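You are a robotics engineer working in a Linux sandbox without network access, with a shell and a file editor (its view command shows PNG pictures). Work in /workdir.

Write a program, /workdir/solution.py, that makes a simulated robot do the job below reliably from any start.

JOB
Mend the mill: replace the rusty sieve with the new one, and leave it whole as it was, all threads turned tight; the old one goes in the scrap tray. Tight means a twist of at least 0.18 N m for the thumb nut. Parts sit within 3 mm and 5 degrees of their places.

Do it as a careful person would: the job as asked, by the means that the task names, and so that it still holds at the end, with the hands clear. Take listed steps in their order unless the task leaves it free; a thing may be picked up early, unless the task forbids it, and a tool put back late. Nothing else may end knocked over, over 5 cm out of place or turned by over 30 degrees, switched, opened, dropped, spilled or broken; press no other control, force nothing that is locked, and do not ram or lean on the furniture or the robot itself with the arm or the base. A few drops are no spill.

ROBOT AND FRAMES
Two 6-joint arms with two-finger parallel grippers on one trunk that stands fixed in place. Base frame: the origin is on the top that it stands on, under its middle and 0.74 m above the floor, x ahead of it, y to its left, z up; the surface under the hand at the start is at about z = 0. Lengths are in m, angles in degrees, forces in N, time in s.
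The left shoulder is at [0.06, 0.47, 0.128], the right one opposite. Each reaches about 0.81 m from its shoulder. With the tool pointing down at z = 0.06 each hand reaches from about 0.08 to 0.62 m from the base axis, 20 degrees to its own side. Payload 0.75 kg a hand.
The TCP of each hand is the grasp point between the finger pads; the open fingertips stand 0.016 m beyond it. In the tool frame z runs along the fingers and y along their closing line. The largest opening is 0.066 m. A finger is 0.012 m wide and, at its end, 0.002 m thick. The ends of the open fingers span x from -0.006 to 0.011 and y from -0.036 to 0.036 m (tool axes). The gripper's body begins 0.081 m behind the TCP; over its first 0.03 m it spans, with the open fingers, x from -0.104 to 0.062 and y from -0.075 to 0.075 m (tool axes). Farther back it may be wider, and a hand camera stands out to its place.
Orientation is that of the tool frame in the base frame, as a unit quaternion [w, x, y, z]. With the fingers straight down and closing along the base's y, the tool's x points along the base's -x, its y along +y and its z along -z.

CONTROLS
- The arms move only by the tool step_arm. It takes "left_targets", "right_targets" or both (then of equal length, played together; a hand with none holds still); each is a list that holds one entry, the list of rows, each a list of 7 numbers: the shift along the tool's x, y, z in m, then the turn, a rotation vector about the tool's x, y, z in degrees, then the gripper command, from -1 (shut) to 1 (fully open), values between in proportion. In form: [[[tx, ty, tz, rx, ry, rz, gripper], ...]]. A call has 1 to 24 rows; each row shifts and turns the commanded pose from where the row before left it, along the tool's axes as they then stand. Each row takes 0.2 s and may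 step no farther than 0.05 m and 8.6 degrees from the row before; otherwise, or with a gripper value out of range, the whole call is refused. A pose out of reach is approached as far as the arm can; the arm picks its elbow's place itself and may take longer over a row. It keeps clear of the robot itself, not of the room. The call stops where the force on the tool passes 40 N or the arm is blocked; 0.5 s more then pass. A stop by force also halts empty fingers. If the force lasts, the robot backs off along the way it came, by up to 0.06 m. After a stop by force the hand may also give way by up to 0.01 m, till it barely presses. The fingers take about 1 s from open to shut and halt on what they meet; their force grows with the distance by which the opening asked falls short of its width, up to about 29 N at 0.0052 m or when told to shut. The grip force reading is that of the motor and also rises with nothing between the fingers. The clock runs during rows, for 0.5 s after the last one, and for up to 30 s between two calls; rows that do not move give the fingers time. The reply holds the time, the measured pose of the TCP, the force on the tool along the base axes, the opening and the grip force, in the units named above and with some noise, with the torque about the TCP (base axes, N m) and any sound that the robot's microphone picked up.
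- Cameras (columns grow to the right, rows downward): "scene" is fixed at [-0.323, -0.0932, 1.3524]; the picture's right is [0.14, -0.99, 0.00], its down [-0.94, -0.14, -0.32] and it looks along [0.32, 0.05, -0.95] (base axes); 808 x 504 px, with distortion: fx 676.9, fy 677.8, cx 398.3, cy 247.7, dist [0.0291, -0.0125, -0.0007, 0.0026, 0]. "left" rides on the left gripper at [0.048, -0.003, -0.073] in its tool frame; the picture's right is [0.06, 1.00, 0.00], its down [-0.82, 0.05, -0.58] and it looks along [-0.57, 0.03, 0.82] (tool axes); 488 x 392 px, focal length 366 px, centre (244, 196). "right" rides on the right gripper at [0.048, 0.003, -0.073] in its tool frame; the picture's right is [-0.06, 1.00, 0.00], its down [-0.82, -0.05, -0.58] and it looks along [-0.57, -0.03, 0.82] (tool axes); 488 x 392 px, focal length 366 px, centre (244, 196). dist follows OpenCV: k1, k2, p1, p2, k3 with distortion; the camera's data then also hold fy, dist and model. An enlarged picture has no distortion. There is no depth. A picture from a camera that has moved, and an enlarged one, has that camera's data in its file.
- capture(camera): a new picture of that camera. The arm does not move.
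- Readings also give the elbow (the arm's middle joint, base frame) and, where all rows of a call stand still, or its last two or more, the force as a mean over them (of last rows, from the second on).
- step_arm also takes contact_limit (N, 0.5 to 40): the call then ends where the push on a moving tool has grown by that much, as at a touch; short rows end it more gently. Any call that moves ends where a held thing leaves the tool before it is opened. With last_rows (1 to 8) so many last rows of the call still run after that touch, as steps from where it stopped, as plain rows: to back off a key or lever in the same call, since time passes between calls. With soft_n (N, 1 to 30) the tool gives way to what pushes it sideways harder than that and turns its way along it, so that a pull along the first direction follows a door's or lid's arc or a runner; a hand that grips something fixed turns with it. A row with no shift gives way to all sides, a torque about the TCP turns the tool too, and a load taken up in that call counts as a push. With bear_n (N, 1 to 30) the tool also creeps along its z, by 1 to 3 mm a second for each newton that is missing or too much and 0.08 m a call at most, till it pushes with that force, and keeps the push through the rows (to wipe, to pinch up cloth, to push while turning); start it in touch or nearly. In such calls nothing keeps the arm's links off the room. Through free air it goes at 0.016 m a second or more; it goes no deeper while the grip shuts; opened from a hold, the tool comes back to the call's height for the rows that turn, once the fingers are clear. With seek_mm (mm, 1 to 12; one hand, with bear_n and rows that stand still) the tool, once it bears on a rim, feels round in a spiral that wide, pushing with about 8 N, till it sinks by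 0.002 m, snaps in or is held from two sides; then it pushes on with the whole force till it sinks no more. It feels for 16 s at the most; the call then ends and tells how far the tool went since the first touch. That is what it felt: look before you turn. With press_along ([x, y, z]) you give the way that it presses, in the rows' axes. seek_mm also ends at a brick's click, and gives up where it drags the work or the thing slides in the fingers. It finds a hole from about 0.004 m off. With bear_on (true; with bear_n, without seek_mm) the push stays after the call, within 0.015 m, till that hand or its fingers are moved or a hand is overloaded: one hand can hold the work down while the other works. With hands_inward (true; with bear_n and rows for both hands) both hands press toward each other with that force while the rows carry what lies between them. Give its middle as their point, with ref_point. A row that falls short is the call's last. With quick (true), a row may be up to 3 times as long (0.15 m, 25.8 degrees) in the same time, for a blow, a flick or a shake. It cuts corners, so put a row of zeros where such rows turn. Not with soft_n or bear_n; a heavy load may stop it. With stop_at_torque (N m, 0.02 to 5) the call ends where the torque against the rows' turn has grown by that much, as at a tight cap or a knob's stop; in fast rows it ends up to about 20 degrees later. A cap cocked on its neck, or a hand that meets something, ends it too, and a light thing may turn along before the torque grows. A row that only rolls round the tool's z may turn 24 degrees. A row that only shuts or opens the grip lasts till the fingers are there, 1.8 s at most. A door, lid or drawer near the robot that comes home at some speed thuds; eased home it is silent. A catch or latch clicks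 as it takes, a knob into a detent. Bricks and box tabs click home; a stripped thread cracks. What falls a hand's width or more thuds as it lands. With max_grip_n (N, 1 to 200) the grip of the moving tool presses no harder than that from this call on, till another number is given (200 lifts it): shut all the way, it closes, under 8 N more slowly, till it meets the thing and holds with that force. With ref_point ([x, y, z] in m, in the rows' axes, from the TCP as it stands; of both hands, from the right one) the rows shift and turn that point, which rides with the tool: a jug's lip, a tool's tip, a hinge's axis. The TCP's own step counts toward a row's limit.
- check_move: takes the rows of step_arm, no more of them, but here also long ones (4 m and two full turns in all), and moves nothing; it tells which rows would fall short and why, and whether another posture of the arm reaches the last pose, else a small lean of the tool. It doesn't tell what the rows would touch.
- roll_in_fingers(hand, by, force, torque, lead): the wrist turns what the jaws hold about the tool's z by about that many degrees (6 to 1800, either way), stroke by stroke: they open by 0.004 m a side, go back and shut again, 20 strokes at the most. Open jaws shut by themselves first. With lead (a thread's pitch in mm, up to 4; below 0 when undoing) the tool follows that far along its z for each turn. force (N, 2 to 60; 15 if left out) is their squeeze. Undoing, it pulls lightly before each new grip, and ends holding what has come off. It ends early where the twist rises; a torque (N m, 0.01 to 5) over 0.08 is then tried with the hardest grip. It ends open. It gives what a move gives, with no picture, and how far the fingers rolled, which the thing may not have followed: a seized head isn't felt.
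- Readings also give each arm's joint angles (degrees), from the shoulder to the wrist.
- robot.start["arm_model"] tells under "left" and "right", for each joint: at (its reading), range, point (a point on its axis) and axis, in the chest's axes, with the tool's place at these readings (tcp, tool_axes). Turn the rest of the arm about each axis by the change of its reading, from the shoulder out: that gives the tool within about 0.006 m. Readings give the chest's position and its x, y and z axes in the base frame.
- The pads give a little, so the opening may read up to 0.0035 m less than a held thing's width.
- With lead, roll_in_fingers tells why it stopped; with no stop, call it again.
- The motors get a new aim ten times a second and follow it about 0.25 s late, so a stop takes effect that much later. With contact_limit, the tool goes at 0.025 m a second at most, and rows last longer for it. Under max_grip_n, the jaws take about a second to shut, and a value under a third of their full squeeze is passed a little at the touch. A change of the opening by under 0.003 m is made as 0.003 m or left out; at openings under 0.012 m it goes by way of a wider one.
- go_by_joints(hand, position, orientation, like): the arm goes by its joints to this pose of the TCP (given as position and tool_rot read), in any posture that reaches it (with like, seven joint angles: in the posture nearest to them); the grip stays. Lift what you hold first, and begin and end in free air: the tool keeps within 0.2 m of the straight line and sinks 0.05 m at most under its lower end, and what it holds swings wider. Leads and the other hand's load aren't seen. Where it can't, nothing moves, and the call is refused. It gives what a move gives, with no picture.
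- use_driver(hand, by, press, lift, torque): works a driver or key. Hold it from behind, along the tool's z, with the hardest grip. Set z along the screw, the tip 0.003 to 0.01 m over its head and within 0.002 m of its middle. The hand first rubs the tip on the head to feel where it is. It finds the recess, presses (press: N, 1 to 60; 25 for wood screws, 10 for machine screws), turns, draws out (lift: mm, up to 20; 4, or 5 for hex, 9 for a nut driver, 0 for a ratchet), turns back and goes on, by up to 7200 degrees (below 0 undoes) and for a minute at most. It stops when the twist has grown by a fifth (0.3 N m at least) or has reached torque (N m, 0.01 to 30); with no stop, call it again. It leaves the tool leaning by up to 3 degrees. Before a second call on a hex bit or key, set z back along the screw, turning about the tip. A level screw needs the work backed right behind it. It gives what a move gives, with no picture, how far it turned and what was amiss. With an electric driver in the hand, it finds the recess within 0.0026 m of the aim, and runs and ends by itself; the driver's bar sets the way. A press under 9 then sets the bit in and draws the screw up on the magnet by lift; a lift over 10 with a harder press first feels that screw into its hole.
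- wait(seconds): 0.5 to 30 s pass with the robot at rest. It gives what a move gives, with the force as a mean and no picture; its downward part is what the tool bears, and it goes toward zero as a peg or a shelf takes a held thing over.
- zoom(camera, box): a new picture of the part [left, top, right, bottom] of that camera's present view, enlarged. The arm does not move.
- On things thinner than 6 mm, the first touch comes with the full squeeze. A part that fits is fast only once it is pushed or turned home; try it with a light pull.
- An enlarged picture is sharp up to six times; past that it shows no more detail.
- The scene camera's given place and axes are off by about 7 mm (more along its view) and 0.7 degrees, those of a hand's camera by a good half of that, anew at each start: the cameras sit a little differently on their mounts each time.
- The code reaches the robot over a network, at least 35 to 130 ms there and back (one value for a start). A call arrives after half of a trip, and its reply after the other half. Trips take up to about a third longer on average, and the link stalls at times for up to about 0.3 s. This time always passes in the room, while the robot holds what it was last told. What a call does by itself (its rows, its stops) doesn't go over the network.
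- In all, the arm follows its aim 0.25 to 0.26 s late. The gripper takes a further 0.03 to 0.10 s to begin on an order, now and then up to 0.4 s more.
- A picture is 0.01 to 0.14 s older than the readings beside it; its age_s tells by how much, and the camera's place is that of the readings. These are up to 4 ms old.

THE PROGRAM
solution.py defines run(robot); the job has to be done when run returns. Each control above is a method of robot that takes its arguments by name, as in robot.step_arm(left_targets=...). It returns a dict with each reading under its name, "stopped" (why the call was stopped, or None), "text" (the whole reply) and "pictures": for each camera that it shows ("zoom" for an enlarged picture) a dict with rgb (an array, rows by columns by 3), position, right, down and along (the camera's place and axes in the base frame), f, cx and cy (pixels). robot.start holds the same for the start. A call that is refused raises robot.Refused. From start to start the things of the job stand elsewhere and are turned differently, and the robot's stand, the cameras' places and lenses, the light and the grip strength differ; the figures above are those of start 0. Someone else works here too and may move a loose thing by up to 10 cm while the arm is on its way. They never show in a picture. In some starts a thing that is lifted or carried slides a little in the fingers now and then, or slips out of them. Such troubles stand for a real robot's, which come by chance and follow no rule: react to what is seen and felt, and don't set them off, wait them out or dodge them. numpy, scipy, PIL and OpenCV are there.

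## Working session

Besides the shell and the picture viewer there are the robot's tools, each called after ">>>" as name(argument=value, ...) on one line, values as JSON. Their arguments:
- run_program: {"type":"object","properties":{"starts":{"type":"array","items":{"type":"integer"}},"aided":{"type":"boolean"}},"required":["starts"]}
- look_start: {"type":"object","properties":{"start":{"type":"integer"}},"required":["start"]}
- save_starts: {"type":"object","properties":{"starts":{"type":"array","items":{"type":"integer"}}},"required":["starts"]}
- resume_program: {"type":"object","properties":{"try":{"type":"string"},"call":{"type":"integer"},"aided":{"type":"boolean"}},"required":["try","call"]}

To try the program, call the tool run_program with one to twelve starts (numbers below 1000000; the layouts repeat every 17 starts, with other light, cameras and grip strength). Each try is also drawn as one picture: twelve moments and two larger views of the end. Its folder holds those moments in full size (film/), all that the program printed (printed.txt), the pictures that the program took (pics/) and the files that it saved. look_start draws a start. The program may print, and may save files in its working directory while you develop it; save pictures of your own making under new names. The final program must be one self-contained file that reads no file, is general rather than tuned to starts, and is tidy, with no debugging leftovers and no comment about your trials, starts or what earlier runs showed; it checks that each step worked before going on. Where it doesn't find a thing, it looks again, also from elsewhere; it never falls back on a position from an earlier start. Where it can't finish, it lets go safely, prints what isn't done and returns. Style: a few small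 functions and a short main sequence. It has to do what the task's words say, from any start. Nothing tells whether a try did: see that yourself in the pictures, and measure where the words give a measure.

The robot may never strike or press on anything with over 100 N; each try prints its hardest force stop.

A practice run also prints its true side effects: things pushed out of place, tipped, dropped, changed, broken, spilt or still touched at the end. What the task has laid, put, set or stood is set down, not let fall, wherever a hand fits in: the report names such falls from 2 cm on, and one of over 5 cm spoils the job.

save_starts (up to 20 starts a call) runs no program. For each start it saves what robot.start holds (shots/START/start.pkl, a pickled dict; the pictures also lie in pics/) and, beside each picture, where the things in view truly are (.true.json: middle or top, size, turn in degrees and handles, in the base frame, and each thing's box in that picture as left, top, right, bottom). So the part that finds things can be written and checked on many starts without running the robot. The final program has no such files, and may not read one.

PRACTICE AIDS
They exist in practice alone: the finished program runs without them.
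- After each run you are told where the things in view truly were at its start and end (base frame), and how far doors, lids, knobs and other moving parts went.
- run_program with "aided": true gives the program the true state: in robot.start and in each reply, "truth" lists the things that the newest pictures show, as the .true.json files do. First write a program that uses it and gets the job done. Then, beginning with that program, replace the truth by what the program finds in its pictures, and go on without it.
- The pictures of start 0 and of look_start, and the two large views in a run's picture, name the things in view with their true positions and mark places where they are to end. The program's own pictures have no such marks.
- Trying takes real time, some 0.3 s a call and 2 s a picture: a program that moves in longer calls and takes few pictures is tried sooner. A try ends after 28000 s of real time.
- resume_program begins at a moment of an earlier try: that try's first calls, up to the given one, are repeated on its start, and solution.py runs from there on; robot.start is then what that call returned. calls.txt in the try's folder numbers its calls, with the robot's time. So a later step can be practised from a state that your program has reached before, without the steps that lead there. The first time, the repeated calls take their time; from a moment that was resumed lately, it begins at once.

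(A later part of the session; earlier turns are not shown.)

```bash
cd /workdir; for d in runs/063_*; do echo "== $d"; grep -h "INJECTED\|Mishap\|< approach\|CRASH\|CUT\|ATTEMPT 2\|NOTE.*force" $d/printed.txt | cut -c1-150; done
```

```text
== runs/063_start204
 383.1 #348 . . INJECTED DROP brass collar 0.211
Mishap: the brass collar slipped from the fingers.
 414.6 #373 . . < approach left brass collar [228.2 230.4  12.8] [-356.7 -932.9   49. ] None = 69.08 9.818 87.19
 510.7 #458 ATTEMPT 2 1
 510.7 #458 CUT SHORT
== runs/063_start205
 337.6 #308 . . INJECTED DROP brass collar 0.135
Mishap: the brass collar slipped from the fingers.
 422.6 #384 ATTEMPT 2 1
 422.6 #384 CUT SHORT
== runs/063_start206
 335.8 #309 . . INJECTED DROP thumb nut 0.168
Mishap: the thumb nut slipped from the fingers.
 393.2 #356 . . . INJECTED DROP brass collar 0.141
Mishap: the brass collar slipped from the fingers.
 504.6 #454 . . < approach left thumb nut [244.8 214.5  12.3] [-46.6  42.7 998. ] None = 74.82 -1.665 -1.665
Mishap: the brass collar lies under the mill.
Mishap: the brass collar lies under the mill.
Mishap: the brass collar lies under the mill.
Mishap: the brass collar lies under the mill.
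 809.3 #728 CUT SHORT
== runs/063_start209
 380.9 #358 . . INJECTED DROP brass collar 0.117
Mishap: the brass collar slipped from the fingers.
 478.5 #448 . . < approach left brass collar [171.8 108.2  45.6] [ 34.8 204.1 978.3] None = -78.81 11.19 11.19
 535.0 #498 ATTEMPT 2 1
 535.0 #498 CUT SHORT
== runs/063_start210
 374.7 #347 . . INJECTED DROP brass collar 0.146
Mishap: the brass collar slipped from the fingers.
 468.1 #436 . . < approach left brass collar [218.9 156.3   4.9] [   0.    0. 1000.] None = 72.26 -17.27 0
 524.9 #480 ATTEMPT 2 1
 524.9 #480 CUT SHORT
== runs/063_start212
 374.3 #319 . . INJECTED DROP brass collar 0.151
Mishap: the brass collar slipped from the fingers.
Mishap: the brass collar lies under the mill.
Mishap: the brass collar lies under the mill.
Mishap: the brass collar lies under the mill.
Mishap: the brass collar lies under the mill.
Mishap: the brass collar lies under the mill.
 682.9 #568 CUT SHORT
== runs/063_start214
 406.0 #364 . . INJECTED DROP brass collar 0.139
Mishap: the brass collar slipped from the fingers.
 505.9 #455 . . < approach left brass collar [158.1  52.3  49.4] [ 55.4 997.9  32.3] None = 78.24 -20 -88.13
 566.7 #505 ATTEMPT 2 1
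 566.7 #505 CUT SHORT
== runs/063_start216
 402.9 #377 . . INJECTED DROP brass collar 0.114
Mishap: the brass collar slipped from the fingers.
Mishap: the crank does not stand where it was set down.
 522.3 #479 . . < approach left crank [216.7 211.8  98. ] [-34.1 126.9 991.3] None = 68.56 -6.08 -6.08
 596.1 #542 . . < approach left crank [202.4 268.4  84. ] [-107.7  -19.1  994. ] None = 77.79 2.386 2.386
 670.6 #611 . . < approach left brass collar [215.5 207.1   6. ] [ 25.8   0.  999.7] None = 68.36 -0.5457 -0.5457
 725.5 #657 ATTEMPT 2 1
 725.5 #657 CUT SHORT
== runs/063_start218
 284.6 #269 . . INJECTED DROP thumb nut 0.157
Mishap: the thumb nut slipped from the fingers.
 340.7 #318 . . . INJECTED DROP brass collar 0.147
Mishap: the brass collar slipped from the fingers.
Mishap: the thumb nut lies under the mill.
Mishap: the thumb nut lies under the mill.
Mishap: the thumb nut lies under the mill.
Mishap: the thumb nut lies under the mill.
 508.1 #470 CUT SHORT
== runs/063_start219
 391.9 #379 . . INJECTED DROP brass collar 0.160
Mishap: the brass collar slipped from the fingers.
 491.2 #473 . . < approach left brass collar [273.  223.8   5.1] [ 25.8   0.  999.7] None = 76.29 -0.3507 -0.3507
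Mishap: the brass collar slipped from the fingers.
 543.7 #521 . . < approach left brass collar [278.4 226.9   5.1] [ 25.8   0.  999.7] None = 74.68 -0.391 -0.391
 595.8 #570 ATTEMPT 2 1
 595.8 #570 CUT SHORT
== runs/063_start220
 335.7 #307 . . INJECTED DROP thumb nut 0.167
Mishap: the thumb nut slipped from the fingers.
 367.2 #332 . . < approach left thumb nut [248.7 189.6  11.3] [-107.7  -19.1  994. ] None = 82.12 1.939 1.939
 441.0 #399 . . INJECTED DROP brass collar 0.137
Mishap: the brass collar slipped from the fingers.
 583.0 #526 . . < approach left brass collar [190.6 139.2  10.3] [-769.7 -638.3    9. ] None = -74.65 19 -88.75
 661.0 #593 . . < approach left brass collar [248.4 215.3  10.9] [-992.7   33.1  115.7] None = -1.911 36 83.36
 717.3 #641 ATTEMPT 2 1
 717.3 #641 CUT SHORT
== runs/063_start224
 358.4 #328 . . INJECTED DROP brass collar 0.150
Mishap: the brass collar slipped from the fingers.
 493.4 #444 . . < approach left brass collar [259.4 139.9  11.6] [-989.1  114.    93. ] None = 59.19 -19 77.18
Mishap: the brass collar slipped from the fingers.
 539.3 #483 . . < approach left brass collar [313.9  82.7   5.1] [   0.    0. 1000.] None = -55 25 0
Mishap: the fingers missed the brass collar.
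 581.0 #519 . . < approach left brass collar [314.2  82.1   5.1] [   0.    0. 1000.] None = -55 25 0
Mishap: the fingers missed the brass collar.
 645.6 #573 . . < approach left brass collar [313.4  79.9  11.3] [394.6 918.1  37.7] None = -35 25 79.51
Mishap: the fingers missed the brass collar.
 711.0 #626 . . < approach left brass collar [313.7  80.1  11.3] [394.6 918.1  37.7] None = -75 25 87.25
 774.8 #675 ATTEMPT 2 1
 774.8 #675 CUT SHORT
```

```bash
cd /workdir && wc -l src/*.py && cat src/e_steps.py
```

```text
   72 src/a_head.py
  264 src/b_vision.py
  143 src/c_things.py
  286 src/d_arm.py
  781 src/e_steps.py
 1546 total
# ---------------------------------------------------------------- finding things

ASTRAY, ON_TABLE, ON_POST, FITTED = range(4)
BY_THE_MILL = 0.16  # within this distance of the post, the bowl is in the hand's way
BY_THE_HANDLE = 0.055
SURVEY_POSES = [(0, 0, 0.1, 0.22), (0, 15, 0.13, 0.19), (0, 0, 0.06, 0.19), (0, 0, 0.03, 0.17),
                (45, 0, 0.08, 0.2), (85, 0, 0.05, 0.19)]


class Bench:
    """The two arms and what is known of the things on the table."""

    def __init__(self, robot):
        self.robot = robot
        self.arms = [Arm(robot, name) for name in ("left", "right")]
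        self.fitter, self.carrier = self.arms  # the arm at the mill and that at the tray
        self.places = {}
        self.states = {part: ON_TABLE if part is NEW_SIEVE else ON_POST for part in BODIES}
        self.threaded = True  # whether the nut may hold on to the post
        self.misses = 0  # grips in a row that have missed a fallen part
        self.scene_error = np.zeros(3)
        self.ground = self.room = None  # points of the table and the free space round each, low and high
        self.handle = self.knob_home = None  # bearings of the mill's handle and the crank's knob

    def nearest(self, place):
        return min(self.fitter, self.carrier, key=lambda arm: span(place - arm.shoulder))

    def arm_for(self, part, place):
        usual = self.carrier if part in SIEVES else self.fitter
        return usual if span(place - usual.shoulder) < 0.51 else self.nearest(place)

    def is_mounted(self, thing):
        return self.states.get(thing) in (ON_POST, FITTED)

    def room_at(self, place):
        return [room.flat[span(self.ground - place).argmin()] for room in self.room]

    def from_handle(self, points):
        """The level way from the middle line of the mill's handle to these points."""
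        aside, way = (points - self.places[MILL]) * FLAT, toward(self.handle)
        return aside - way * np.clip(aside @ way, 0, HANDLE_END)[..., None]

    def off_mill(self, points):
        """How far these points are from the mill's bowl and handle, as seen from above."""
        off_bowl = span(points - self.places[MILL]) - MILL.radius
        return np.minimum(off_bowl, span(self.from_handle(points)) - 0.012)

    def is_cramped(self, arm, place):
        """Whether the upright hand would meet something tall that stands beyond this place."""
        beyond = place + 0.03 * unit(place - arm.shoulder)
        return bool(self.room) and place[0] > AISLE and self.room_at(beyond)[1] < 0.055

    def draw_back(self, arm, hand):
        """A place for the hand on the way to this one that is clear of what stands beyond the aisle."""
        while hand[0] > AISLE and max(self.room_at(hand)) < 0.08:
            hand = hand + 0.01 * unit((arm.shoulder - hand) * FLAT)
        return hand

    def can_search(self, arm, thing, place):
        """Whether the arm reaches a place to which the thing may have come: near by, or on bare table."""
        is_near = any(span(place - self.places.get(known, place)) < 0.12 for known in (thing, MILL, TRAY))
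        was_bare = not self.room or self.room_at(place)[0] > 0.012
        return (is_near or was_bare) and span(place - arm.shoulder) < REACH and off_robot(place, 0.02)

    def scene(self, corners):
        """The scene camera's picture of this part of the table."""
        wide = self.robot.start["pictures"]["scene"]
        points = np.array([[x, y, z] for x in corners[:, 0] for y in corners[:, 1] for z in (0, 0.1)])
        pixels = np.clip(View(wide).project(points), 0, wide["rgb"].shape[1::-1]).astype(int)
        box = pixels.min(axis=0).tolist() + pixels.max(axis=0).tolist()
        view = View(self.robot.zoom(camera="scene", box=box)["pictures"]["zoom"], table_tone(wide))
        view.eye = view.eye - self.scene_error
        return view

    def outlooks(self, place=None):
        """Pictures of the table: the scene camera's, near a place first, then those of the hands."""
        tiles = [square(np.array([0.2, y]), 0.3) for y in (0, -0.35, 0.35)]
        for corners in tiles if place is None else [square(place, 0.22)] + tiles:
            self.clear()
            yield self.scene(corners)
        for arm in dict.fromkeys([self.carrier, self.fitter]):
            for heading in arm.compass():
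                self.clear(but=arm)
                yield arm.look_toward(heading)

    def clear(self, but=None):
        for arm in self.arms:
            if arm is not but:
                arm.rest()


def sightings(bench, thing):
    """Where a thing may be: where it was last, then wherever a picture shows its like."""
    last = bench.places.get(thing)
    if last is not None:
        yield last * FLAT
    for view in bench.outlooks(last):
        fit = find_in(view, thing, 0.0)
        if fit:
            yield (fit.place + thing.face * fit.axes[:, 2]) * FLAT
    raise Failed(f"the {thing.name} was not found")


def look_at(arm, thing, place, far=False):
    """Look for a thing near a place, from high up or from near by."""
    height = 0.28 if far else 0.14 + 1.4 * thing.radius
    back = 0.108 if far else thing.radius + 0.25 * height - 0.048
    heading = arm.heading_for(place, back)
    arm.travel(place * FLAT - back * toward(heading) + (thing.face + height - 0.073) * UP, heading, 0)
    arm.jaws(0.066)
    return find_in(arm.look(), thing, arm.table, square(place, 0.13 + thing.radius))


def locate(bench, arm, thing):
    """Find a thing from high up and then measure it from near by."""
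    for guess in sightings(bench, thing):
        if not bench.can_search(arm, thing, guess):
            continue
        bench.clear(but=arm)
        fit = look_at(arm, thing, guess, far=True)
        if fit and (thing.radius < 0.08 or span(fit.place - guess) > 0.03):
            guess = fit.place
            fit = look_at(arm, thing, guess, far=bench.is_cramped(arm, guess))
        if fit and span(fit.place - guess) < 0.03:
            bench.places[thing] = fit.place + thing.face * (fit.axes[:, 2] - UP)
            return bench.places[thing]


def survey_pose(arm, mill, swing, lean, back, level):
    """The mill as the hand sees it when swung that far round from the arm's own direction."""
    ahead = bearing(mill - arm.shoulder)
    heading = np.clip(ahead + swing * arm.side, -90, 90)
    hand = mill - back * toward(heading) + level * UP
    arm.travel(hand - max(span(hand - arm.shoulder) - 0.52, 0) * toward(ahead), heading, lean)
    view = arm.look()
    return best_of([fit_thing(view, MILL, mill, rise=0.005, lean=3),
                    find_in(view, MILL, mill[2], square(mill, 0.2))])


def survey(bench, arm):
    """Fit the arm's offsets so that all views show the mill level and in one place."""
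    arm.offsets, arm.surveyed = np.zeros(8), False
    place = locate(bench, arm, MILL) * FLAT
    terms = [np.diag(1 / np.r_[np.radians([1, 1, 1.5, 2.5, 2.5, 2.5, 0.4, 0.4]), np.inf, np.inf, 0.002])]
    values = [np.zeros(11)]
    for pose in SURVEY_POSES + [(155, 0, 0.04, 0.2)] * (arm is bench.fitter):
        fit = survey_pose(arm, place, *pose)
        if fit.quality < 0.62:
            continue
        top = fit.place + 0.07 * fit.axes[:, 2]
        slopes = np.c_[arm.jacobian(), np.r_[np.zeros((3, 2)), arm.axes[:, :2]]]
        shifts = slopes[:3] + np.cross(slopes[3:].T, top - arm.place).T
        terms += [np.c_[shifts, -np.eye(3)] / 0.0006, np.c_[slopes[3:5], np.zeros((2, 3))] / 0.003,
                  np.c_[slopes[:3], np.zeros((3, 3))] / 0.02]
        values += [(shifts @ arm.offsets - top + 0.07 * UP) / 0.0006,
                   (slopes[3:5] @ arm.offsets + np.cross(fit.axes[:, 2], UP)[:2]) / 0.003, np.zeros(3)]
        answer = np.linalg.lstsq(np.vstack(terms), np.concatenate(values), rcond=None)[0]
        arm.offsets, place = answer[:8], answer[8:]
    if len(terms) < 12 or np.std(np.vstack(terms) @ answer - np.concatenate(values)) > 1.8:
        raise Failed(f"the {arm.name} camera's views of the mill disagree")
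    arm.surveyed, arm.table, bench.places[MILL] = True, place[2], place


def mill_stands(bench, arm):
    """Whether the mill under the hand stands as it did; if enough shows, it is measured anew."""
    fit = fit_thing(arm.look_past(), MILL, bench.places[MILL] * FLAT + arm.table * UP, rise=0.002, lean=0.3)
    if fit.seen > 0.1 and (fit.quality < 0.35 or fit.place[2] > arm.table + 0.006):
        return False
    if fit.seen > 0.2:
        bench.places[MILL] = fit.place + MILL.face * (fit.axes[:, 2] - UP)
    return True


def fit_part(view, part, foot, rise=0.003):
    """The best fit of a part that stands near this place; the nut may be cocked."""
    fit = fit_thing(view, part, foot, rise=rise)
    if part is not NUT or fit.quality > 0.7:
        return fit
    cocked = best_of(fit_thing(view, part, foot + 0.002 * toward(way), turn(7 * toward(way + 90)), 0.003, 3)
                     for way in range(0, 360, 60))
    cocked = fit_thing(view, part, cocked.place, cocked.axes, 0.003, 5)
    return cocked if cocked.quality > 0.75 else fit


def stands_at(arm, part, foot, play=0.0045, faintness=0.0):
    """Whether the hand's camera sees the part standing at this place."""
    view = arm.look()
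    fit = fit_part(view, part, foot)
    return (fit.quality > part.quality - faintness and (abs(fit.place - foot) < play * (1 + FLAT)).all()
            and view.share(part.colour, fit.place + part.face * UP, 0.7 * part.radius) > 0.4)


def handle_bearing(bench):
    """Which way the mill's handle points."""
    mill = bench.places[MILL]
    for view in bench.outlooks(mill):
        fit = find_in(view, MILL, 0.0, square(mill, 0.2)) or Fit(mill, np.eye(3), 0.0, 0.0)
        handle = red_bearing(view, fit.place + HANDLE_LEVEL * fit.axes[:, 2], 0.17, 0.001)
        if handle is not None:
            return handle
    raise Failed("the mill's handle was not found")


def knob_bearing(arm, foot):
    """Which way the knob of the crank at this place points."""
    heading = arm.heading_for(foot, 0.1)
    for back in (0.11, 0.06, 0.16):
        arm.travel(foot - back * toward(heading) + 0.24 * UP, heading, 0)
        arm.jaws(0.066)
        knob = red_bearing(arm.look(), foot + 0.08 * UP, 0.07, 0.00036)
        if knob is not None:
            return knob
    raise Failed("the crank's knob is not in view")


def map_room(bench):
    """See where the table is bare, with nothing over it."""
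    cell, free = 0.005, [False, False]
    for view in bench.outlooks():
        for k, (level, colour) in enumerate([(0.0, is_table), (0.1, is_ground)]):
            points, tones, clear = view.plan(WORKSPACE, level, cell)
            free[k] = free[k] | np.pad((clear & colour(*cv2.split(tones)))[2:-2, 2:-2], 2)
    bench.ground = points * FLAT
    bench.room = [cell * cv2.distanceTransform(cv2.medianBlur(np.uint8(f), 3), cv2.DIST_L2, 5) for f in free]


def free_spot(bench, arm, part, distance=0.0, reserved=()):
    """A bare place for a part: in easy reach, apart from other things, about that far from the mill."""
    def size(thing):
        return 0.082 if thing is CRANK else thing.radius

    ground, (low, high), mill = bench.ground, bench.room, bench.places[MILL]
    high = np.minimum(high, bench.off_mill(ground))
    loose = [(other, place) for other, place in bench.places.items() if not bench.is_mounted(other)]
    for other, place in [*loose, *reserved]:
        if other is not part:
            low = np.minimum(low, span(ground - place) - size(other))
    spare = np.min([low - max(size(part), 0.05), (high - 0.082) / 2,
                    0.13 - abs(span(ground - arm.shoulder) - 0.35), ground[..., 0] - 0.08], axis=0)
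    spare[(ground[..., 0] > AISLE - 0.005) & (bench.room[1] < 0.09)] = -1
    merit = np.minimum(spare, 0.022) - 0.04 * abs(span(ground - mill) - distance)
    best = np.unravel_index(merit.argmax(), merit.shape)
    home = bench.places.get(TRAY if part is OLD_SIEVE and arm is bench.carrier else part, mill)
    if spare[best] < 0 and span(home - mill) > BY_THE_MILL and not bench.is_cramped(arm, home):
        return home * FLAT + arm.table * UP
    if spare[best] < -0.02:
        raise Failed(f"there is no room for the {part.name}")
    return ground[best] + arm.table * UP


# ---------------------------------------------------------------- handling parts

def rest_level(part):
    """How high the part's foot is when it lies loose on the post."""
    return POST_TOP - 0.0015 if part is NUT else part.seat


def grip_place(part, foot, heading):
    """Where the tool has to be to hold a part in the middle of the pads; the nut, on its axis."""
    return foot + (part.top - part.depth + FINGERTIP) * UP + (part is not NUT) * 0.0025 * toward(heading)


def grip(arm, part):
    arm.jaws(0)
    if abs(arm.width + 0.0015 - part.width) > 0.003:
        raise Failed(f"the fingers missed the {part.name}")


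def let_go(arm):
    arm.held = None
    arm.relax()
    arm.jaws(arm.width + 0.019)
    arm.rise(0.025)


def take_hold(bench, arm, part, foot, heading):
    """Look at a standing part once more from just above it, and grip it."""
    arm.jaws(part.width + 0.018)
    arm.travel(grip_place(part, foot, heading) + 0.03 * UP, heading)
    fit = fit_part(arm.look(), part, foot, rise=0.001)
    if fit.quality < part.quality - part.faintness:
        raise Failed(f"the {part.name} is not where it was")
    bench.places[part] = fit.place
    arm.settle(grip_place(part, fit.place, heading), attitude(heading, arm.lean))
    grip(arm, part)


def crank_heading(bench, arm, foot, knob):
    """A heading that keeps the fingers off the crank's rod and lets the fitter turn the knob home."""
    if arm is not bench.fitter:
        headings = wrap(knob + np.array([0, 40, -40, 130, -130]))
        return headings[abs(headings - arm.heading_for(foot)).argmin()]
    heading = knob + np.clip(bench.knob_home, *arm.headings(bench.places[MILL])) - bench.knob_home
    return np.clip(wrap(heading if abs(wrap(heading)) < 100 else heading + 180), *arm.headings(foot))


def pick(bench, arm, part):
    """Find a part, on the post or on the table, grip it and lift it clear."""
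    mounted, bench.states[part] = bench.is_mounted(part), ASTRAY
    if mounted and part is NUT and bench.threaded:
        unscrew(bench, arm)
    foot = locate(bench, arm, MILL) + rest_level(part) * UP if mounted else locate(bench, arm, part)
    heading, yaw = arm.heading_for(foot), 0
    if part is CRANK:
        yaw = knob_bearing(arm, foot)
        heading = crank_heading(bench, arm, foot, yaw)
    elif not mounted and bench.is_cramped(arm, foot):
        raise Failed(f"there is no room for the hand over the {part.name}")
    take_hold(bench, arm, part, foot, heading)
    low, axes = arm.place, arm.axes
    arm.held, arm.held_width = part, arm.width
    arm.held_place, arm.held_axes = axes.T @ (bench.places[part] - low) * [1, 0, 1], axes.T @ turn(yaw * UP)
< truncated lines 320-454 >
...hand has set on the post."""
    arm.held, bench.threaded, levels = None, True, [rest_level(NUT)]
    last, first = arm.headings(bench.places[MILL])
    while not stroke(arm, lambda: turn_home(arm, last)):
        levels.append(meet_nut(bench, arm, first, levels[-1]))
        if len(levels) > 5 and levels[-1] > levels[-6] - 0.001:
            raise Failed("the thumb nut does not take the thread")
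    arm.rise(0.025)


# ---------------------------------------------------------------- mishaps

LOW = 0.025  # a part whose middle is lower than this lies on the table
APPROACHES = [(0, 36), (0, 0), (20, 0), (-20, 0)]  # to a fallen part: the turn aside and the greatest lean


def landing_places(bench, part):
    """Where a part may have fallen: where it was last, in the mill, or where its colour shows."""
    last = bench.places.get(part, bench.places[MILL])
    yield from (last, bench.places[MILL])
    for view in bench.outlooks(last):
        yield from (fit.place for fit in [find_in(view, part, 0.0)] if fit)
        for patch in silhouettes(view, BODIES[part], 0.04, WORKSPACE):
            middle = patch.mean(axis=0)
            if view.share(is_ground, middle, span(patch - middle).max() + 0.008) > 0.3:
                yield middle


def measure_fallen(bench, arm, body, place, distance, least):
    """The middle and the axis of a body that lies near this place, from four sides; or None."""
    choices = []
    for heading in np.linspace(*arm.headings(place), 4):
        axes = attitude(heading)
        hand = place - axes @ (arm.camera + distance * unit(arm.camera_axes[:, 2] + 0.4 * UP))
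        arm.travel(bench.draw_back(arm, hand * FLAT) + max(hand[2], CLEAR_LEVEL + 0.02) * UP, heading, 0)
        view = arm.look()
        found = silhouettes(view, body, place[2], square(place, 0.16))
        found.sort(key=lambda patch: span(patch.mean(axis=0) - place))
        choices.append([touching_planes(view, patch) for patch in found[:2]] + [np.zeros((0, 5))])
    fits = [fit_body(planes, body) for planes in map(np.vstack, product(*choices)) if len(planes) > 24]
    touches, middle, axis = max(fits, key=lambda fit: fit[0], default=(0, place, UP))
    gap = middle[2] - arm.table + min(level * axis[2] - radius * span(axis) for radius, level in body.profile)
    if touches < least or not -0.015 < gap < 0.09 + body.level or not off_robot(middle, 0.02):
        return None
    return middle - (gap < 0.008) * gap * UP, axis


def tray_wall(bench, arm, place):
    """The way across a wall of the tray that fingers at this place might pinch; or None."""
    is_near = span(place - bench.places[TRAY]) < 0.16 and place[2] < arm.table + 0.035
    tray = is_near and look_at(arm, TRAY, bench.places[TRAY], far=True)
    if not tray:
        return None
    way = max((*tray.axes.T[:2], *-tray.axes.T[:2]), key=lambda way: way @ (place - tray.place))
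    return way if -0.034 < way @ (place - tray.place) - TRAY.radius < 0.028 else None


def pinch_point(part):
    """Where the middle of a fallen part is to be in the tool frame."""
    return np.array([0.0025, 0, FINGERTIP - BODIES[part].depth])


def clear_lean(bench, part, middle, heading, wanted):
    """As much of the wanted lean as keeps the gripper off the mill."""
    for lean in np.linspace(wanted, 0, 12):
        points = middle + (GRIPPER_UNDERSIDE - pinch_point(part)) @ attitude(heading, lean).T
        if np.all((bench.off_mill(points) > 0.025) | (points[:, 2] > POST_TOP + 0.002)):
            return lean
    return 0.0


def approach(bench, arm, part, middle, axis, wall):
    """The heading and the lean with which to grip a fallen part, and the part's own lean then."""
    aside, is_low = (middle - bench.places[MILL]) * FLAT, middle[2] < arm.table + LOW
    if is_low and span(aside) > 0.135 and span(bench.from_handle(middle)) < BY_THE_HANDLE:
        aside = bench.from_handle(middle)
    outward = 25 if bench.is_cramped(arm, middle) else arm.lean_for(middle, CLEAR_LEVEL + BODIES[part].level)
    way = aside if span(axis) < 0.2 or (part in (NUT, COLLAR) and span(aside) < 0.135) else axis
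    if wall is not None and part is not CRANK:
        way = wall
    veer, most = APPROACHES[bench.misses % len(APPROACHES)]
    heading = wrap(2 * bearing(way)) / 2 if outward < 5 else arm.heading_for(middle)
    heading = np.clip(heading + veer, *arm.headings(middle))
    slant = np.degrees(np.arctan2(-axis @ toward(heading), axis[2]))
    most = min(most, 20 if span(aside) < BY_THE_MILL else 90) * (span(middle - arm.shoulder) > 0.24)
    if outward >= 5:
        return heading, outward, slant
    lean = np.clip(slant, -most, most)
    if is_low and span(aside) < 0.135:
        lean = -19 * unit(aside) @ toward(heading)  # in under the rim or the handle
    return heading, clear_lean(bench, part, middle, heading, lean), slant


def stand_up(bench, arm, part, middle, axis, wall):
    """Grip a fallen part across its axis, swing it upright and stand it on the table."""
    body, spot = BODIES[part], free_spot(bench, arm, part, 0.35)
    heading, lean, slant = approach(bench, arm, part, middle, axis, wall)
    last_lean = np.clip(lean - slant, -body.swing, body.swing)
    pinch, axes = pinch_point(part), attitude(heading, lean)
    width, is_by_wall = 2 * max(body.profile)[0], wall is not None
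    arm.jaws(width + 0.004 if is_by_wall and (part is CRANK or bench.misses) else part.width + 0.018)
    arm.travel(middle - axes @ pinch + 0.06 * UP, heading, lean)
    arm.sink(middle - axes @ pinch, axes)
    arm.relax()
    arm.jaws(0)
    if arm.width < 0.008 or (is_by_wall and arm.width > width + 0.0015):
        bench.misses += 1
        raise Failed(f"the fingers missed the {part.name}")
    bench.misses, arm.held, arm.held_width = 0, part, arm.width
    arm.held_place = pinch - body.level * attitude(0, last_lean)[2]
    arm.rise(0.03)
    for place in (middle, spot):
        arm.move(place * FLAT + (CLEAR_LEVEL + body.level) * UP, axes)
    set_down(bench, arm, spot, last_lean)


def find_pose(bench, arm, part, place):
    """The middle and the axis of a part that stands or lies near this place; or None."""
    body, mill = BODIES[part], bench.places[MILL]
    bench.clear(but=arm)
    fit = span(place - mill) > 0.05 and look_at(arm, part, place, far=True)
    if fit and bench.can_search(arm, part, fit.place):
        is_hemmed_in = span(fit.place - mill) < BY_THE_MILL or bench.is_cramped(arm, fit.place)
        second = look_at(arm, part, fit.place, far=is_hemmed_in) or fit
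        foot = (second if span(second.place - fit.place) < 0.02 else fit).place * FLAT + arm.table * UP
        if part is NUT and stands_at(arm, BOSS, foot, play=0.0065):
            return foot + (part.top - body.level) * UP, -UP
        if stands_at(arm, part, foot, play=0.0065):
            return foot + body.level * UP, UP
    pose = measure_fallen(bench, arm, body, place * FLAT + 0.05 * UP, 0.33, 30)
    least = 27 if pose and span(pose[0] - mill) < BY_THE_MILL else 48
    return pose and measure_fallen(bench, arm, body, pose[0], 0.22, least)


def salvage(bench, arm, part, middle, axis):
    """Note that a stray part stands free on the table, or go a step toward that."""
    is_by_mill = span(middle - bench.places[MILL]) < BY_THE_MILL
    wall = None if part in SIEVES else tray_wall(bench, arm, middle)
    is_by_handle = span(bench.from_handle(middle)) < BY_THE_HANDLE
    is_free = wall is None and not (is_by_mill or is_by_handle or bench.is_cramped(arm, middle))
    if axis[2] == 1 and (is_free or part is CRANK):
        bench.places[part], bench.states[part] = middle * FLAT, ON_TABLE
    elif middle[2] < arm.table + LOW and bench.off_mill(middle) < 0:
        raise Failed(f"the {part.name} lies under the mill")
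    elif is_by_mill and bench.is_mounted(CRANK):
        take_apart(bench)
    else:
        stand_up(bench, arm, part, middle, axis, wall)


def retrieve(bench, part):
    """Look for a part that has gone astray, and salvage it."""
    mill, visited = locate(bench, bench.fitter, MILL), []
    if stands_at(bench.fitter, part, mill + rest_level(part) * UP, play=0.013):
        bench.states[part] = ON_POST
        return
    for place in landing_places(bench, part):
        arm = bench.arm_for(part, place)
        if not bench.can_search(arm, part, place) or any(span(place - other) < 0.04 for other in visited):
            continue
        visited.append(place)
        pose = find_pose(bench, arm, part, place)
        if pose and bench.arm_for(part, pose[0]) is not arm:
            arm = bench.arm_for(part, pose[0])
            pose = find_pose(bench, arm, part, pose[0]) or pose
        if pose:
            salvage(bench, arm, part, *pose)
            return
    if not bench.is_mounted(CRANK):
        raise Failed(f"the {part.name} was not found")
    take_apart(bench)  # the part may lie under the paddles


def back_off(bench):
    """Set down whatever a hand holds, and take the hands away."""
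    for arm in bench.arms:
        if arm.held:
            arm.rise(0.05)
            set_down(bench, arm, free_spot(bench, arm, arm.held), arm.lean)
        elif arm.place[2] < CLEAR_LEVEL - 0.025:
            let_go(arm)
    bench.clear()


def recover(bench):
    """After a mishap, see to it that each part is on the post or stands on the table."""
    back_off(bench)
    for _ in range(6):
        strays = [part for part, state in bench.states.items() if state == ASTRAY]
        if not strays:
            return
        retrieve(bench, strays[0])
    raise Failed(f"the {strays[0].name} cannot be stood up")


# ---------------------------------------------------------------- the job

def get_ready(bench):
    """Find the things, and learn how the arms and their cameras truly stand."""
    bench.clear()
    for arm in bench.arms:
        retries = (arm.look_toward(heading) and arm.find_camera() for heading in arm.compass())
        if not (arm.find_camera() or any(retries)):
            raise Failed(f"the {arm.name} camera does not see the fingers")
    for thing in (TRAY, MILL):
        bench.places[thing] = next(sightings(bench, thing))
    rough = bench.places[MILL]
    bench.fitter, bench.carrier = bench.nearest(rough), bench.nearest(bench.places[TRAY])
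    if bench.carrier is not bench.fitter:
        survey(bench, bench.carrier)
        bench.carrier.lean = min(bench.carrier.lean_for(bench.places[MILL], CLEAR_LEVEL), 17.0)
    survey(bench, bench.fitter)
    bench.scene_error += rough - bench.places[MILL] * FLAT
    bench.knob_home = knob_bearing(bench.fitter, bench.places[MILL] + CRANK.seat * UP)
    bench.handle = handle_bearing(bench)
    locate(bench, bench.carrier, NEW_SIEVE)
    map_room(bench)


def take_apart(bench):
    arm, spots = bench.fitter, []
    for part in filter(bench.is_mounted, (CRANK, COLLAR, NUT)):
        spots.insert(0, (part, free_spot(bench, arm, part, reserved=spots)))
    for part, spot in spots:
        pick(bench, arm, part)
        set_down(bench, arm, spot, arm.lean)
        if not (stands_at(arm, part, spot) or look_at(arm, part, spot)):
            raise Failed(f"the {part.name} does not stand where it was set down")
        bench.states[part] = ON_TABLE


def check_seat(bench, arm, part, level):
    """Make sure that a part is on the post with its foot that high, and tell where."""
    seat = bench.places[MILL] * FLAT + (arm.table + level) * UP
    if not stands_at(arm, part, seat, faintness=part.faintness):
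        raise Failed(f"the {part.name} does not sit in its place")
    return seat


def put_on(bench, part):
    """Fetch a part with the arm that reaches it, and leave it on the post."""
    arm = bench.arm_for(part, bench.places[part])
    mill = locate(bench, arm, MILL)
    heading = arm.heading_for(mill)
    if part in SIEVES:
        arm.travel(grip_place(part, mill + (POST_TOP + 0.02) * UP, heading), heading)
        mill_stands(bench, arm)  # measured now, as the sieve will hide it
    pick(bench, arm, part)
    slip_on(bench, arm, heading)
    let_go(arm)
    check_seat(bench, arm, part, rest_level(part))
    bench.states[part] = ON_POST


def pass_to(bench, arm, part):
    """Bring a part within this arm's reach; the hands pass it on by way of the post."""
    if not bench.is_mounted(part) and bench.arm_for(part, bench.places[part]) is not arm:
        put_on(bench, part)


def scrap_sieve(bench):
    arm = bench.carrier
    pass_to(bench, arm, OLD_SIEVE)
    tray = locate(bench, arm, TRAY)
    pick(bench, arm, OLD_SIEVE)
    set_down(bench, arm, tray + TRAY_FLOOR * UP, arm.lean)
    if span(locate(bench, arm, OLD_SIEVE) - locate(bench, arm, TRAY)) > 0.02:
        raise Failed("the rusty sieve is not in the tray")
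    bench.states[OLD_SIEVE] = ON_TABLE


def fit_crank(bench, crank):
    """Seat the crank with its knob pointing as it did at first."""
    arm = bench.fitter
    pass_to(bench, arm, crank)
    handle = handle_bearing(bench)
    bench.knob_home, bench.handle = wrap(bench.knob_home + handle - bench.handle), handle
    mill = locate(bench, arm, MILL)
    pick(bench, arm, crank)
    knob = bearing(attitude(0) @ arm.held_axes[:, 0])
    heading = np.clip(wrap(bench.knob_home - knob), *arm.headings(mill) + [-5, 5])
    slip_on(bench, arm, heading)
    let_go(arm)
    aim_crank(bench, arm, check_seat(bench, arm, crank, crank.seat), heading)


def fit_nut(bench, nut):
    arm = bench.fitter
    pass_to(bench, arm, nut)
    mill = locate(bench, arm, MILL)
    pick(bench, arm, nut)
    slip_on(bench, arm, arm.headings(mill)[1])
    tighten(bench, arm)
    check_seat(bench, arm, nut, nut.seat)


def put_together(bench):
    for part, fit in ((NEW_SIEVE, put_on), (CRANK, fit_crank), (COLLAR, put_on), (NUT, fit_nut)):
        if bench.states[part] != FITTED:
            fit(bench, part)
            bench.states[part] = FITTED


def attempt(bench, *steps):
    """Do the steps, and tell whether they worked."""
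    try:
        for step in steps:
            step(bench)
    except (Failed, bench.robot.Refused) as mishap:
        print(f"Mishap: {mishap}.")
        return False
    return True


STEPS = [
    ("find the things", get_ready),
    ("take off the thumb nut, the collar and the crank", take_apart),
    ("put the rusty sieve in the scrap tray", scrap_sieve),
    ("put the mill together with the new sieve and tighten the nut", put_together),
]


def persist(bench, step):
    """Do a step, if need be again after clearing up a mishap; tell whether it worked."""
    return attempt(bench, step) or any(attempt(bench, recover, step) for _ in range(12))


def run(robot):
    bench, undone = Bench(robot), []
    for name, step in STEPS:
        if undone or not persist(bench, step):
            undone.append(name)
    if not any(attempt(bench, back_off) for _ in range(3)):
        undone.append("take the hands away")
    print(f"Not done: {'; '.join(undone)}." if undone else "The mill is mended.")
```

```bash
cd /workdir && cat src/a_head.py src/d_arm.py; cat dev/build.sh
```

```text
"""Mend the food mill: take it apart, swap the sieve and put it together again.

Places are base-frame points in metres and angles are in degrees. The place of
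a thing is the middle of its foot. A heading is the way in which a hand's
camera looks, seen from above.
"""
from dataclasses import dataclass
from itertools import product
from typing import Callable

import cv2
import numpy as np
from scipy.spatial.transform import Rotation

UP = np.array([0.0, 0.0, 1.0])
FLAT = np.array([1.0, 1.0, 0.0])
WORKSPACE = np.array([[-0.2, -0.65], [0.6, 0.65]])
ROBOT_FEET = [([0, 0, 0], 0.06), ([0.06, 0.47, 0], 0.1), ([0.06, -0.47, 0], 0.1)]


class Failed(Exception):
    """A step did not work."""


# ---------------------------------------------------------------- geometry

def turn(vector):
    return Rotation.from_rotvec(vector, degrees=True).as_matrix()


def turn_of(matrix):
    return Rotation.from_matrix(matrix).as_rotvec(degrees=True)


def unit(vector):
    return vector / np.linalg.norm(vector, axis=-1, keepdims=True)


def span(vector):
    """Length as seen from above."""
    return np.hypot(vector[..., 0], vector[..., 1])


def bearing(vector):
    return np.degrees(np.arctan2(vector[1], vector[0]))


def toward(heading):
    return turn(heading * UP)[:, 0]


def wrap(angle):
    return (angle + 180) % 360 - 180


def tilt(axes):
    return np.degrees(np.arccos(np.clip(axes[2, 2], -1, 1)))


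def square(middle, half):
    return middle[:2] + np.array([[-half], [half]])


def off_robot(points, margin):
    return np.all([span(points - place) > radius + margin for place, radius in ROBOT_FEET], axis=0)


def attitude(heading, lean=0.0):
    """Tool axes with the fingers down, their tips leaning toward the heading."""
    return turn(heading * UP) @ turn([0, 180 - lean, 0])


# ---------------------------------------------------------------- arms

CLEAR_LEVEL = 0.185  # at this height the hand and its load pass over the mill
FINGERTIP = 0.016
REACH = 0.7
GRIPPER_UNDERSIDE = np.vstack([np.linspace([-0.104, 0, -0.081], [0.062, 0, -0.081], 16),
                               np.linspace([0, -0.06, -0.081], [0, 0.06, -0.081], 12)])
AISLE = 0.3  # up to this far ahead, the hands cross the table without meeting tall things


def finger_corners(width, side):
    """The end of a finger as the hand's camera sees it, in the tool frame."""
    corners = np.array([[0.0121, 0.0104, -0.004], [0.0087, 0, FINGERTIP],
                        [-0.0018, 0, FINGERTIP], [-0.0089, 0.0019, -0.004]])
    return (corners + [0, width / 2, 0]) * [1, side, 1]


class Arm:
    """One arm, with three poses: as commanded (aim), as read, and as it truly is."""

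    def __init__(self, robot, name):
        self.robot, self.name = robot, name
        self.model = robot.start["arm_model"][name]
        self.shoulder = np.add(self.model["point"][1], robot.start["chest position"]) * FLAT
        self.side = np.sign(self.shoulder[1])
        self.offsets = np.zeros(8)  # radians: of the joints, and of the camera about the tool's x and y
        self.surveyed, self.table = False, 0.0
        self.grip, self.lean = 1.0, 0.0
        self.held = self.held_width = None
        self.held_place = self.held_axes = None  # the held part's pose in the tool frame
        self.note(robot.start)
        self.aim_place, self.aim_axes = self.place, self.axes
        picture = robot.start["pictures"][name]
        view, self.table_tones = View(picture), [table_tone(picture)]
        self.camera_axes = self.axes.T @ view.axes
        self.camera = self.camera_given = self.axes.T @ (view.eye - self.place)

    def note(self, reply):
        def read(key):
            return np.array(reply[f"{self.name}_{key}"])

        self.width, self.joints = read("gripper_width"), read("joint angles")
        self.load = np.r_[read("contact_force"), read("ft_torque")]
        self.push, self.twist = self.load[2], self.load[5]
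        self.read_place = read("position")
        self.read_axes = Rotation.from_quat(np.roll(read("tool_rot"), -1)).as_matrix()

    def jacobian(self):
        """The tool's shift and turn for each radian of each joint."""
        frame, origin, axes, points = np.eye(3), np.zeros(3), [], []
        for k, (low, high) in enumerate(self.model["range"]):
            if low < high:
                axis, point = np.array(self.model["axis"][k]), np.array(self.model["point"][k])
                axes.append(frame @ axis)
                points.append(frame @ point + origin)
                frame = frame @ turn(axis * (self.joints[k] - self.model["at"][k]))
                origin = points[-1] - frame @ point
        levers = frame @ self.model["tcp"] + origin - np.array(points)
        return np.hstack([np.cross(axes, levers), axes]).T

    @property
    def place(self):
        return self.read_place + self.jacobian()[:3] @ self.offsets[:6]

    @property
    def axes(self):
        return turn(np.degrees(self.jacobian()[3:] @ self.offsets[:6])) @ self.read_axes

    @property
    def heading(self):
        return bearing(-self.axes[:, 0])

    def play(self, rows, **limits):
        """Run rows of shifts and turns; tell why they were stopped, or None."""
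        for first in range(0, len(rows), 24):
            batch = [[*map(float, row), self.grip] for row in rows[first:first + 24]]
            reply = self.robot.step_arm(**{f"{self.name}_targets": [batch]}, **limits)
            self.note(reply)
            if reply["stopped"]:
                self.aim_place, self.aim_axes = self.read_place, self.read_axes
            else:
                for row in batch:
                    self.aim_place = self.aim_place + self.aim_axes @ row[:3]
                    self.aim_axes = self.aim_axes @ turn(row[3:6])
            if self.held and self.width < self.held_width - 0.006:
                lost, self.held = self.held, None
                raise Failed(f"the {lost.name} slipped from the fingers")
            if reply["stopped"]:
                return reply["stopped"]
        return None

    def shift(self, way, spin=(0, 0, 0), step=0.03):
        """Shift and turn the aim, along and about the base axes."""
        spin = self.aim_axes.T @ spin
        count = int(np.ceil(max(np.linalg.norm(way) / step, np.linalg.norm(spin) / 8.5, 1)))
        return self.play([np.r_[(self.aim_axes @ turn(spin * k / count)).T @ way, spin] / count
                          for k in range(count)])

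    def joint_turns(self, way, spin):
        return np.linalg.lstsq(self.jacobian(), np.r_[way, np.radians(spin)], rcond=0.005)[0]

    def turns_to(self, place, axes):
        return self.joint_turns(place - self.read_place, turn_of(axes @ self.read_axes.T))

    def friction(self):
        """How far the aim of each joint has to lead before the joint follows."""
        return np.radians([0.15, 2.5 * span(self.read_place - self.shoulder), 0.43, 0.19, 0.25, 0.2])

    def reckon_aim(self, old_place, old_axes, most):
        """Correct the record of the aim: a joint that has turned freely trails it by its friction."""
        went, friction = -self.turns_to(old_place, old_axes), self.friction()
        lead = np.clip(self.turns_to(self.aim_place, self.aim_axes), -most * friction, most * friction)
        turned = abs(went) > 0.004 + 0.25 * np.linalg.norm(self.read_place - old_place)
        gap = self.jacobian() @ np.where(turned, np.sign(went) * friction, lead)
        self.aim_place = self.read_place + gap[:3]
        self.aim_axes = turn(np.degrees(gap[3:])) @ self.read_axes

    def move(self, place, axes):
        """Go straight to about this pose through free air."""
        for _ in range(2):
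            way = place - self.place + self.read_place - self.aim_place
            spin = turn_of(self.read_axes @ self.axes.T @ axes @ self.aim_axes.T)
            before = self.read_place, self.read_axes
            if self.shift(way, spin):
                raise Failed(f"the {self.name} arm met something")
            self.reckon_aim(*before, most=1)
            askew = np.linalg.norm(turn_of(axes.T @ self.axes))
            if np.linalg.norm(place - self.place) < 0.015 and askew < 2.5:
                return

    def travel(self, place, heading, lean=None):
        """Go up, across and down to this pose. The hand turns by way of the front."""
        lean = self.lean if lean is None else lean
        if self.place[2] < CLEAR_LEVEL - 0.025:
            self.move(self.place * FLAT + CLEAR_LEVEL * UP, self.axes)
        above = place * FLAT + max(place[2], CLEAR_LEVEL) * UP
        for end in (self.place, above) if abs(above[1] - self.place[1]) > 0.15 else ():
            if end[0] > AISLE + 0.04:
                self.move(np.r_[AISLE, end[1:]], attitude(self.heading_for(end), lean))
        if abs(heading - self.heading) > 150:
            self.move((self.place + above) / 2, attitude((heading + self.heading) / 2, lean))
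        self.move(above, attitude(heading, lean))
        if self.place[0] < min(above[0] - 0.05, 0):  # the robot's mast is in the way
            self.move(self.shoulder / 2 + above * UP, self.axes)
            self.move(above, attitude(heading, lean))
        if place[2] < CLEAR_LEVEL:
            self.move(place, attitude(heading, lean))

    def rest(self):
        place = self.shoulder + [0.22, 0, 0.22]
        if np.linalg.norm(place - self.place) > 0.03:
            self.travel(place, -40 * self.side, 0)

    def bear(self, depth):
        """Aim this far below the tool; beyond the joints' friction, a millimetre is a newton."""
        self.shift((self.read_place[2] - self.aim_place[2] - depth) * UP)

    def relax(self):
        self.shift(self.read_place - self.aim_place, turn_of(self.read_axes @ self.aim_axes.T))

    def creep(self, goal, axes, rise):
        """A step up or down that steers toward the goal and allows for the joints' friction."""
        way = np.clip(0.8 * (goal - self.place) * FLAT, -0.004, 0.004) + rise * UP
        spin = turn_of(axes @ self.axes.T)
        turns = self.joint_turns(way, spin - np.clip(spin, -0.6, 0.6))
        lead = np.sign(turns) * self.turns_to(self.aim_place, self.aim_axes)
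        slack = np.clip(0.7 * self.friction() - lead, 0, 1.5 * abs(turns))
        step = self.jacobian() @ (turns + np.sign(turns) * slack)
        before = self.read_place, self.read_axes
        stopped = self.shift(step[:3], np.degrees(step[3:]), step=0.005)
        if self.push < 10:
            self.reckon_aim(*before, most=3)
        return stopped

    def rise(self, height):
        """Go straight up."""
        goal, axes = self.place + height * UP, self.axes
        for _ in range(20):
            left = goal[2] - self.place[2]
            if left < 0.003:
                return
            if self.creep(goal, axes, min(left + 0.001, 0.012)):
                break
        raise Failed(f"the {self.name} arm is held back")

    def sink(self, goal, axes, beyond=0.0):
        """Go down to the goal in ever shorter steps, and that far beyond it, or till a touch."""
        for _ in range(30):
            level = self.place[2]
            left = level - goal[2]
            if left + beyond < 0.0008:
                return
            step = min(np.clip(left / 2, 0.002, 0.012), left + beyond)
            if self.creep(goal, axes, -step) or (self.push > 15 and level - self.place[2] < 0.4 * step):
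                return

    def settle(self, goal, axes):
        """Come down exactly to a goal in free air, with a new run-up if need be."""
        for play in (0.0011, 0.0013, 0.0016, 0.002):
            self.sink(goal, axes)
            if span(goal - self.place) < play and abs(goal[2] - self.place[2]) < 1.6 * play:
                return
            if self.push > 15:
                break
            self.rise(0.02)
        raise Failed(f"the {self.name} hand does not get to its place")

    def jaws(self, width):
        grip = float(np.clip(width / 0.033 - 1, -1, 1))
        if grip != self.grip:
            self.grip = grip
            self.play([np.zeros(6)])

    def roll(self, angle, step=22.5, **limits):
        """Roll about the fingers; above zero is clockwise as seen from above."""
        count = int(np.ceil(abs(angle) / step))
        return self.play([[0, 0, 0, 0, 0, angle / count]] * count, **limits)

    def look(self, masked=True):
        """A picture from the hand's camera, less the fingers."""
        picture = self.robot.capture(camera=self.name)["pictures"][self.name]
        if not self.surveyed:
            self.table_tones.append(table_tone(picture))
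        view = View(picture, np.median(self.table_tones, axis=0))
        self.read_axes = Rotation.from_matrix(view.axes @ self.camera_axes.T).as_matrix()
        self.read_place = view.eye - self.read_axes @ self.camera_given
        place, axes = self.place, self.axes @ turn(np.degrees([*self.offsets[6:], 0]))
        view.eye, view.axes = place + axes @ self.camera, axes @ self.camera_axes
        view.surveyed = self.surveyed
        for side in (-1, 1) if masked else ():
            upper, tip, heel, lower = view.project(place + finger_corners(self.width, side) @ axes.T)
            upper, lower = tip + 4 * (upper - tip), heel + 4 * (lower - heel)
            view.hide([upper, tip, heel, lower, [upper[0], lower[1]]])
        return view

    def look_past(self):
        """A picture less the fingers and what they hold."""
        view = self.look()
        if self.held:
            body = np.vstack([circle(self.held.girth, level) for level in (0, self.held.face)])[:, :3]
            view.hide(view.project(self.place + (self.held_place + body @ self.held_axes.T) @ self.axes.T))
        return view

    def find_camera(self):
        """Correct the camera's place on the hand by where it sees the fingertips."""
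        outline = []
        for side, kind in ((-1, DARKER), (1, LIGHTER)):
            corners = finger_corners(self.width, side)
            outline += [line(start, end, kind) for start, end in zip(corners, corners[1:])]
        view, slack = self.look(masked=False), np.array([0.004, 0.004, 0.004, 0.2, 0.2, 0.4])
        nudges = np.array(list(product((0, -0.006, 0.006), repeat=3))) * [1, 1, 2] @ view.axes.T
        fit = best_of(fit_outline(view, np.vstack(outline), place, self.axes, slack, (30, 20, 10, 5, 3, 2))
                      for place in self.place + nudges)
        if fit.quality > 0.8:
            tips = np.array([0.003, 0, FINGERTIP])
            self.camera = self.camera + tips - self.axes.T @ (fit.place + fit.axes @ tips - self.place)
        return fit.quality > 0.8

    def compass(self):
        """Headings in which the camera sees all the table that this arm reaches."""
        return np.arange(-105, 50, 25) * self.side

    def look_toward(self, heading):
        self.travel(self.shoulder + 0.22 * toward(heading) + 0.3 * UP, heading, -12)
        self.jaws(0.066)
        return self.look()

    def headings(self, place):
        """The least and the greatest heading that the hand can have at a place."""
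        return np.clip(bearing(place - self.shoulder) + np.array([-155, 155]), -90, 90)

    def lean_for(self, place, level):
        """How far the fingers have to lean outward to get that high over a place."""
        return float(np.clip(200 * (span(place - self.shoulder) - 0.5) + 160 * (level - CLEAR_LEVEL), 0, 25))

    def heading_for(self, place, back=0.0):
        """The easiest heading with which the hand, that far short of a place, clears the robot."""
        def cost(heading):
            hand = place - back * toward(heading)
            nose = hand + 0.1 * toward(heading)
            return (abs(heading - bearing(place - self.shoulder)) / 3000 + max(0.14 - span(nose), 0)
                    + max(0.21 - span(hand - self.shoulder), 0))

        return min(range(-90, 91, 5), key=cost)


cd /workdir; cat src/[a-e]_*.py > solution.py; [ "$1" = final ] || { cat dev/harness.py; echo "$1"; } >> solution.py; python3 -c "import solution" && rm -rf __pycache__; date
```

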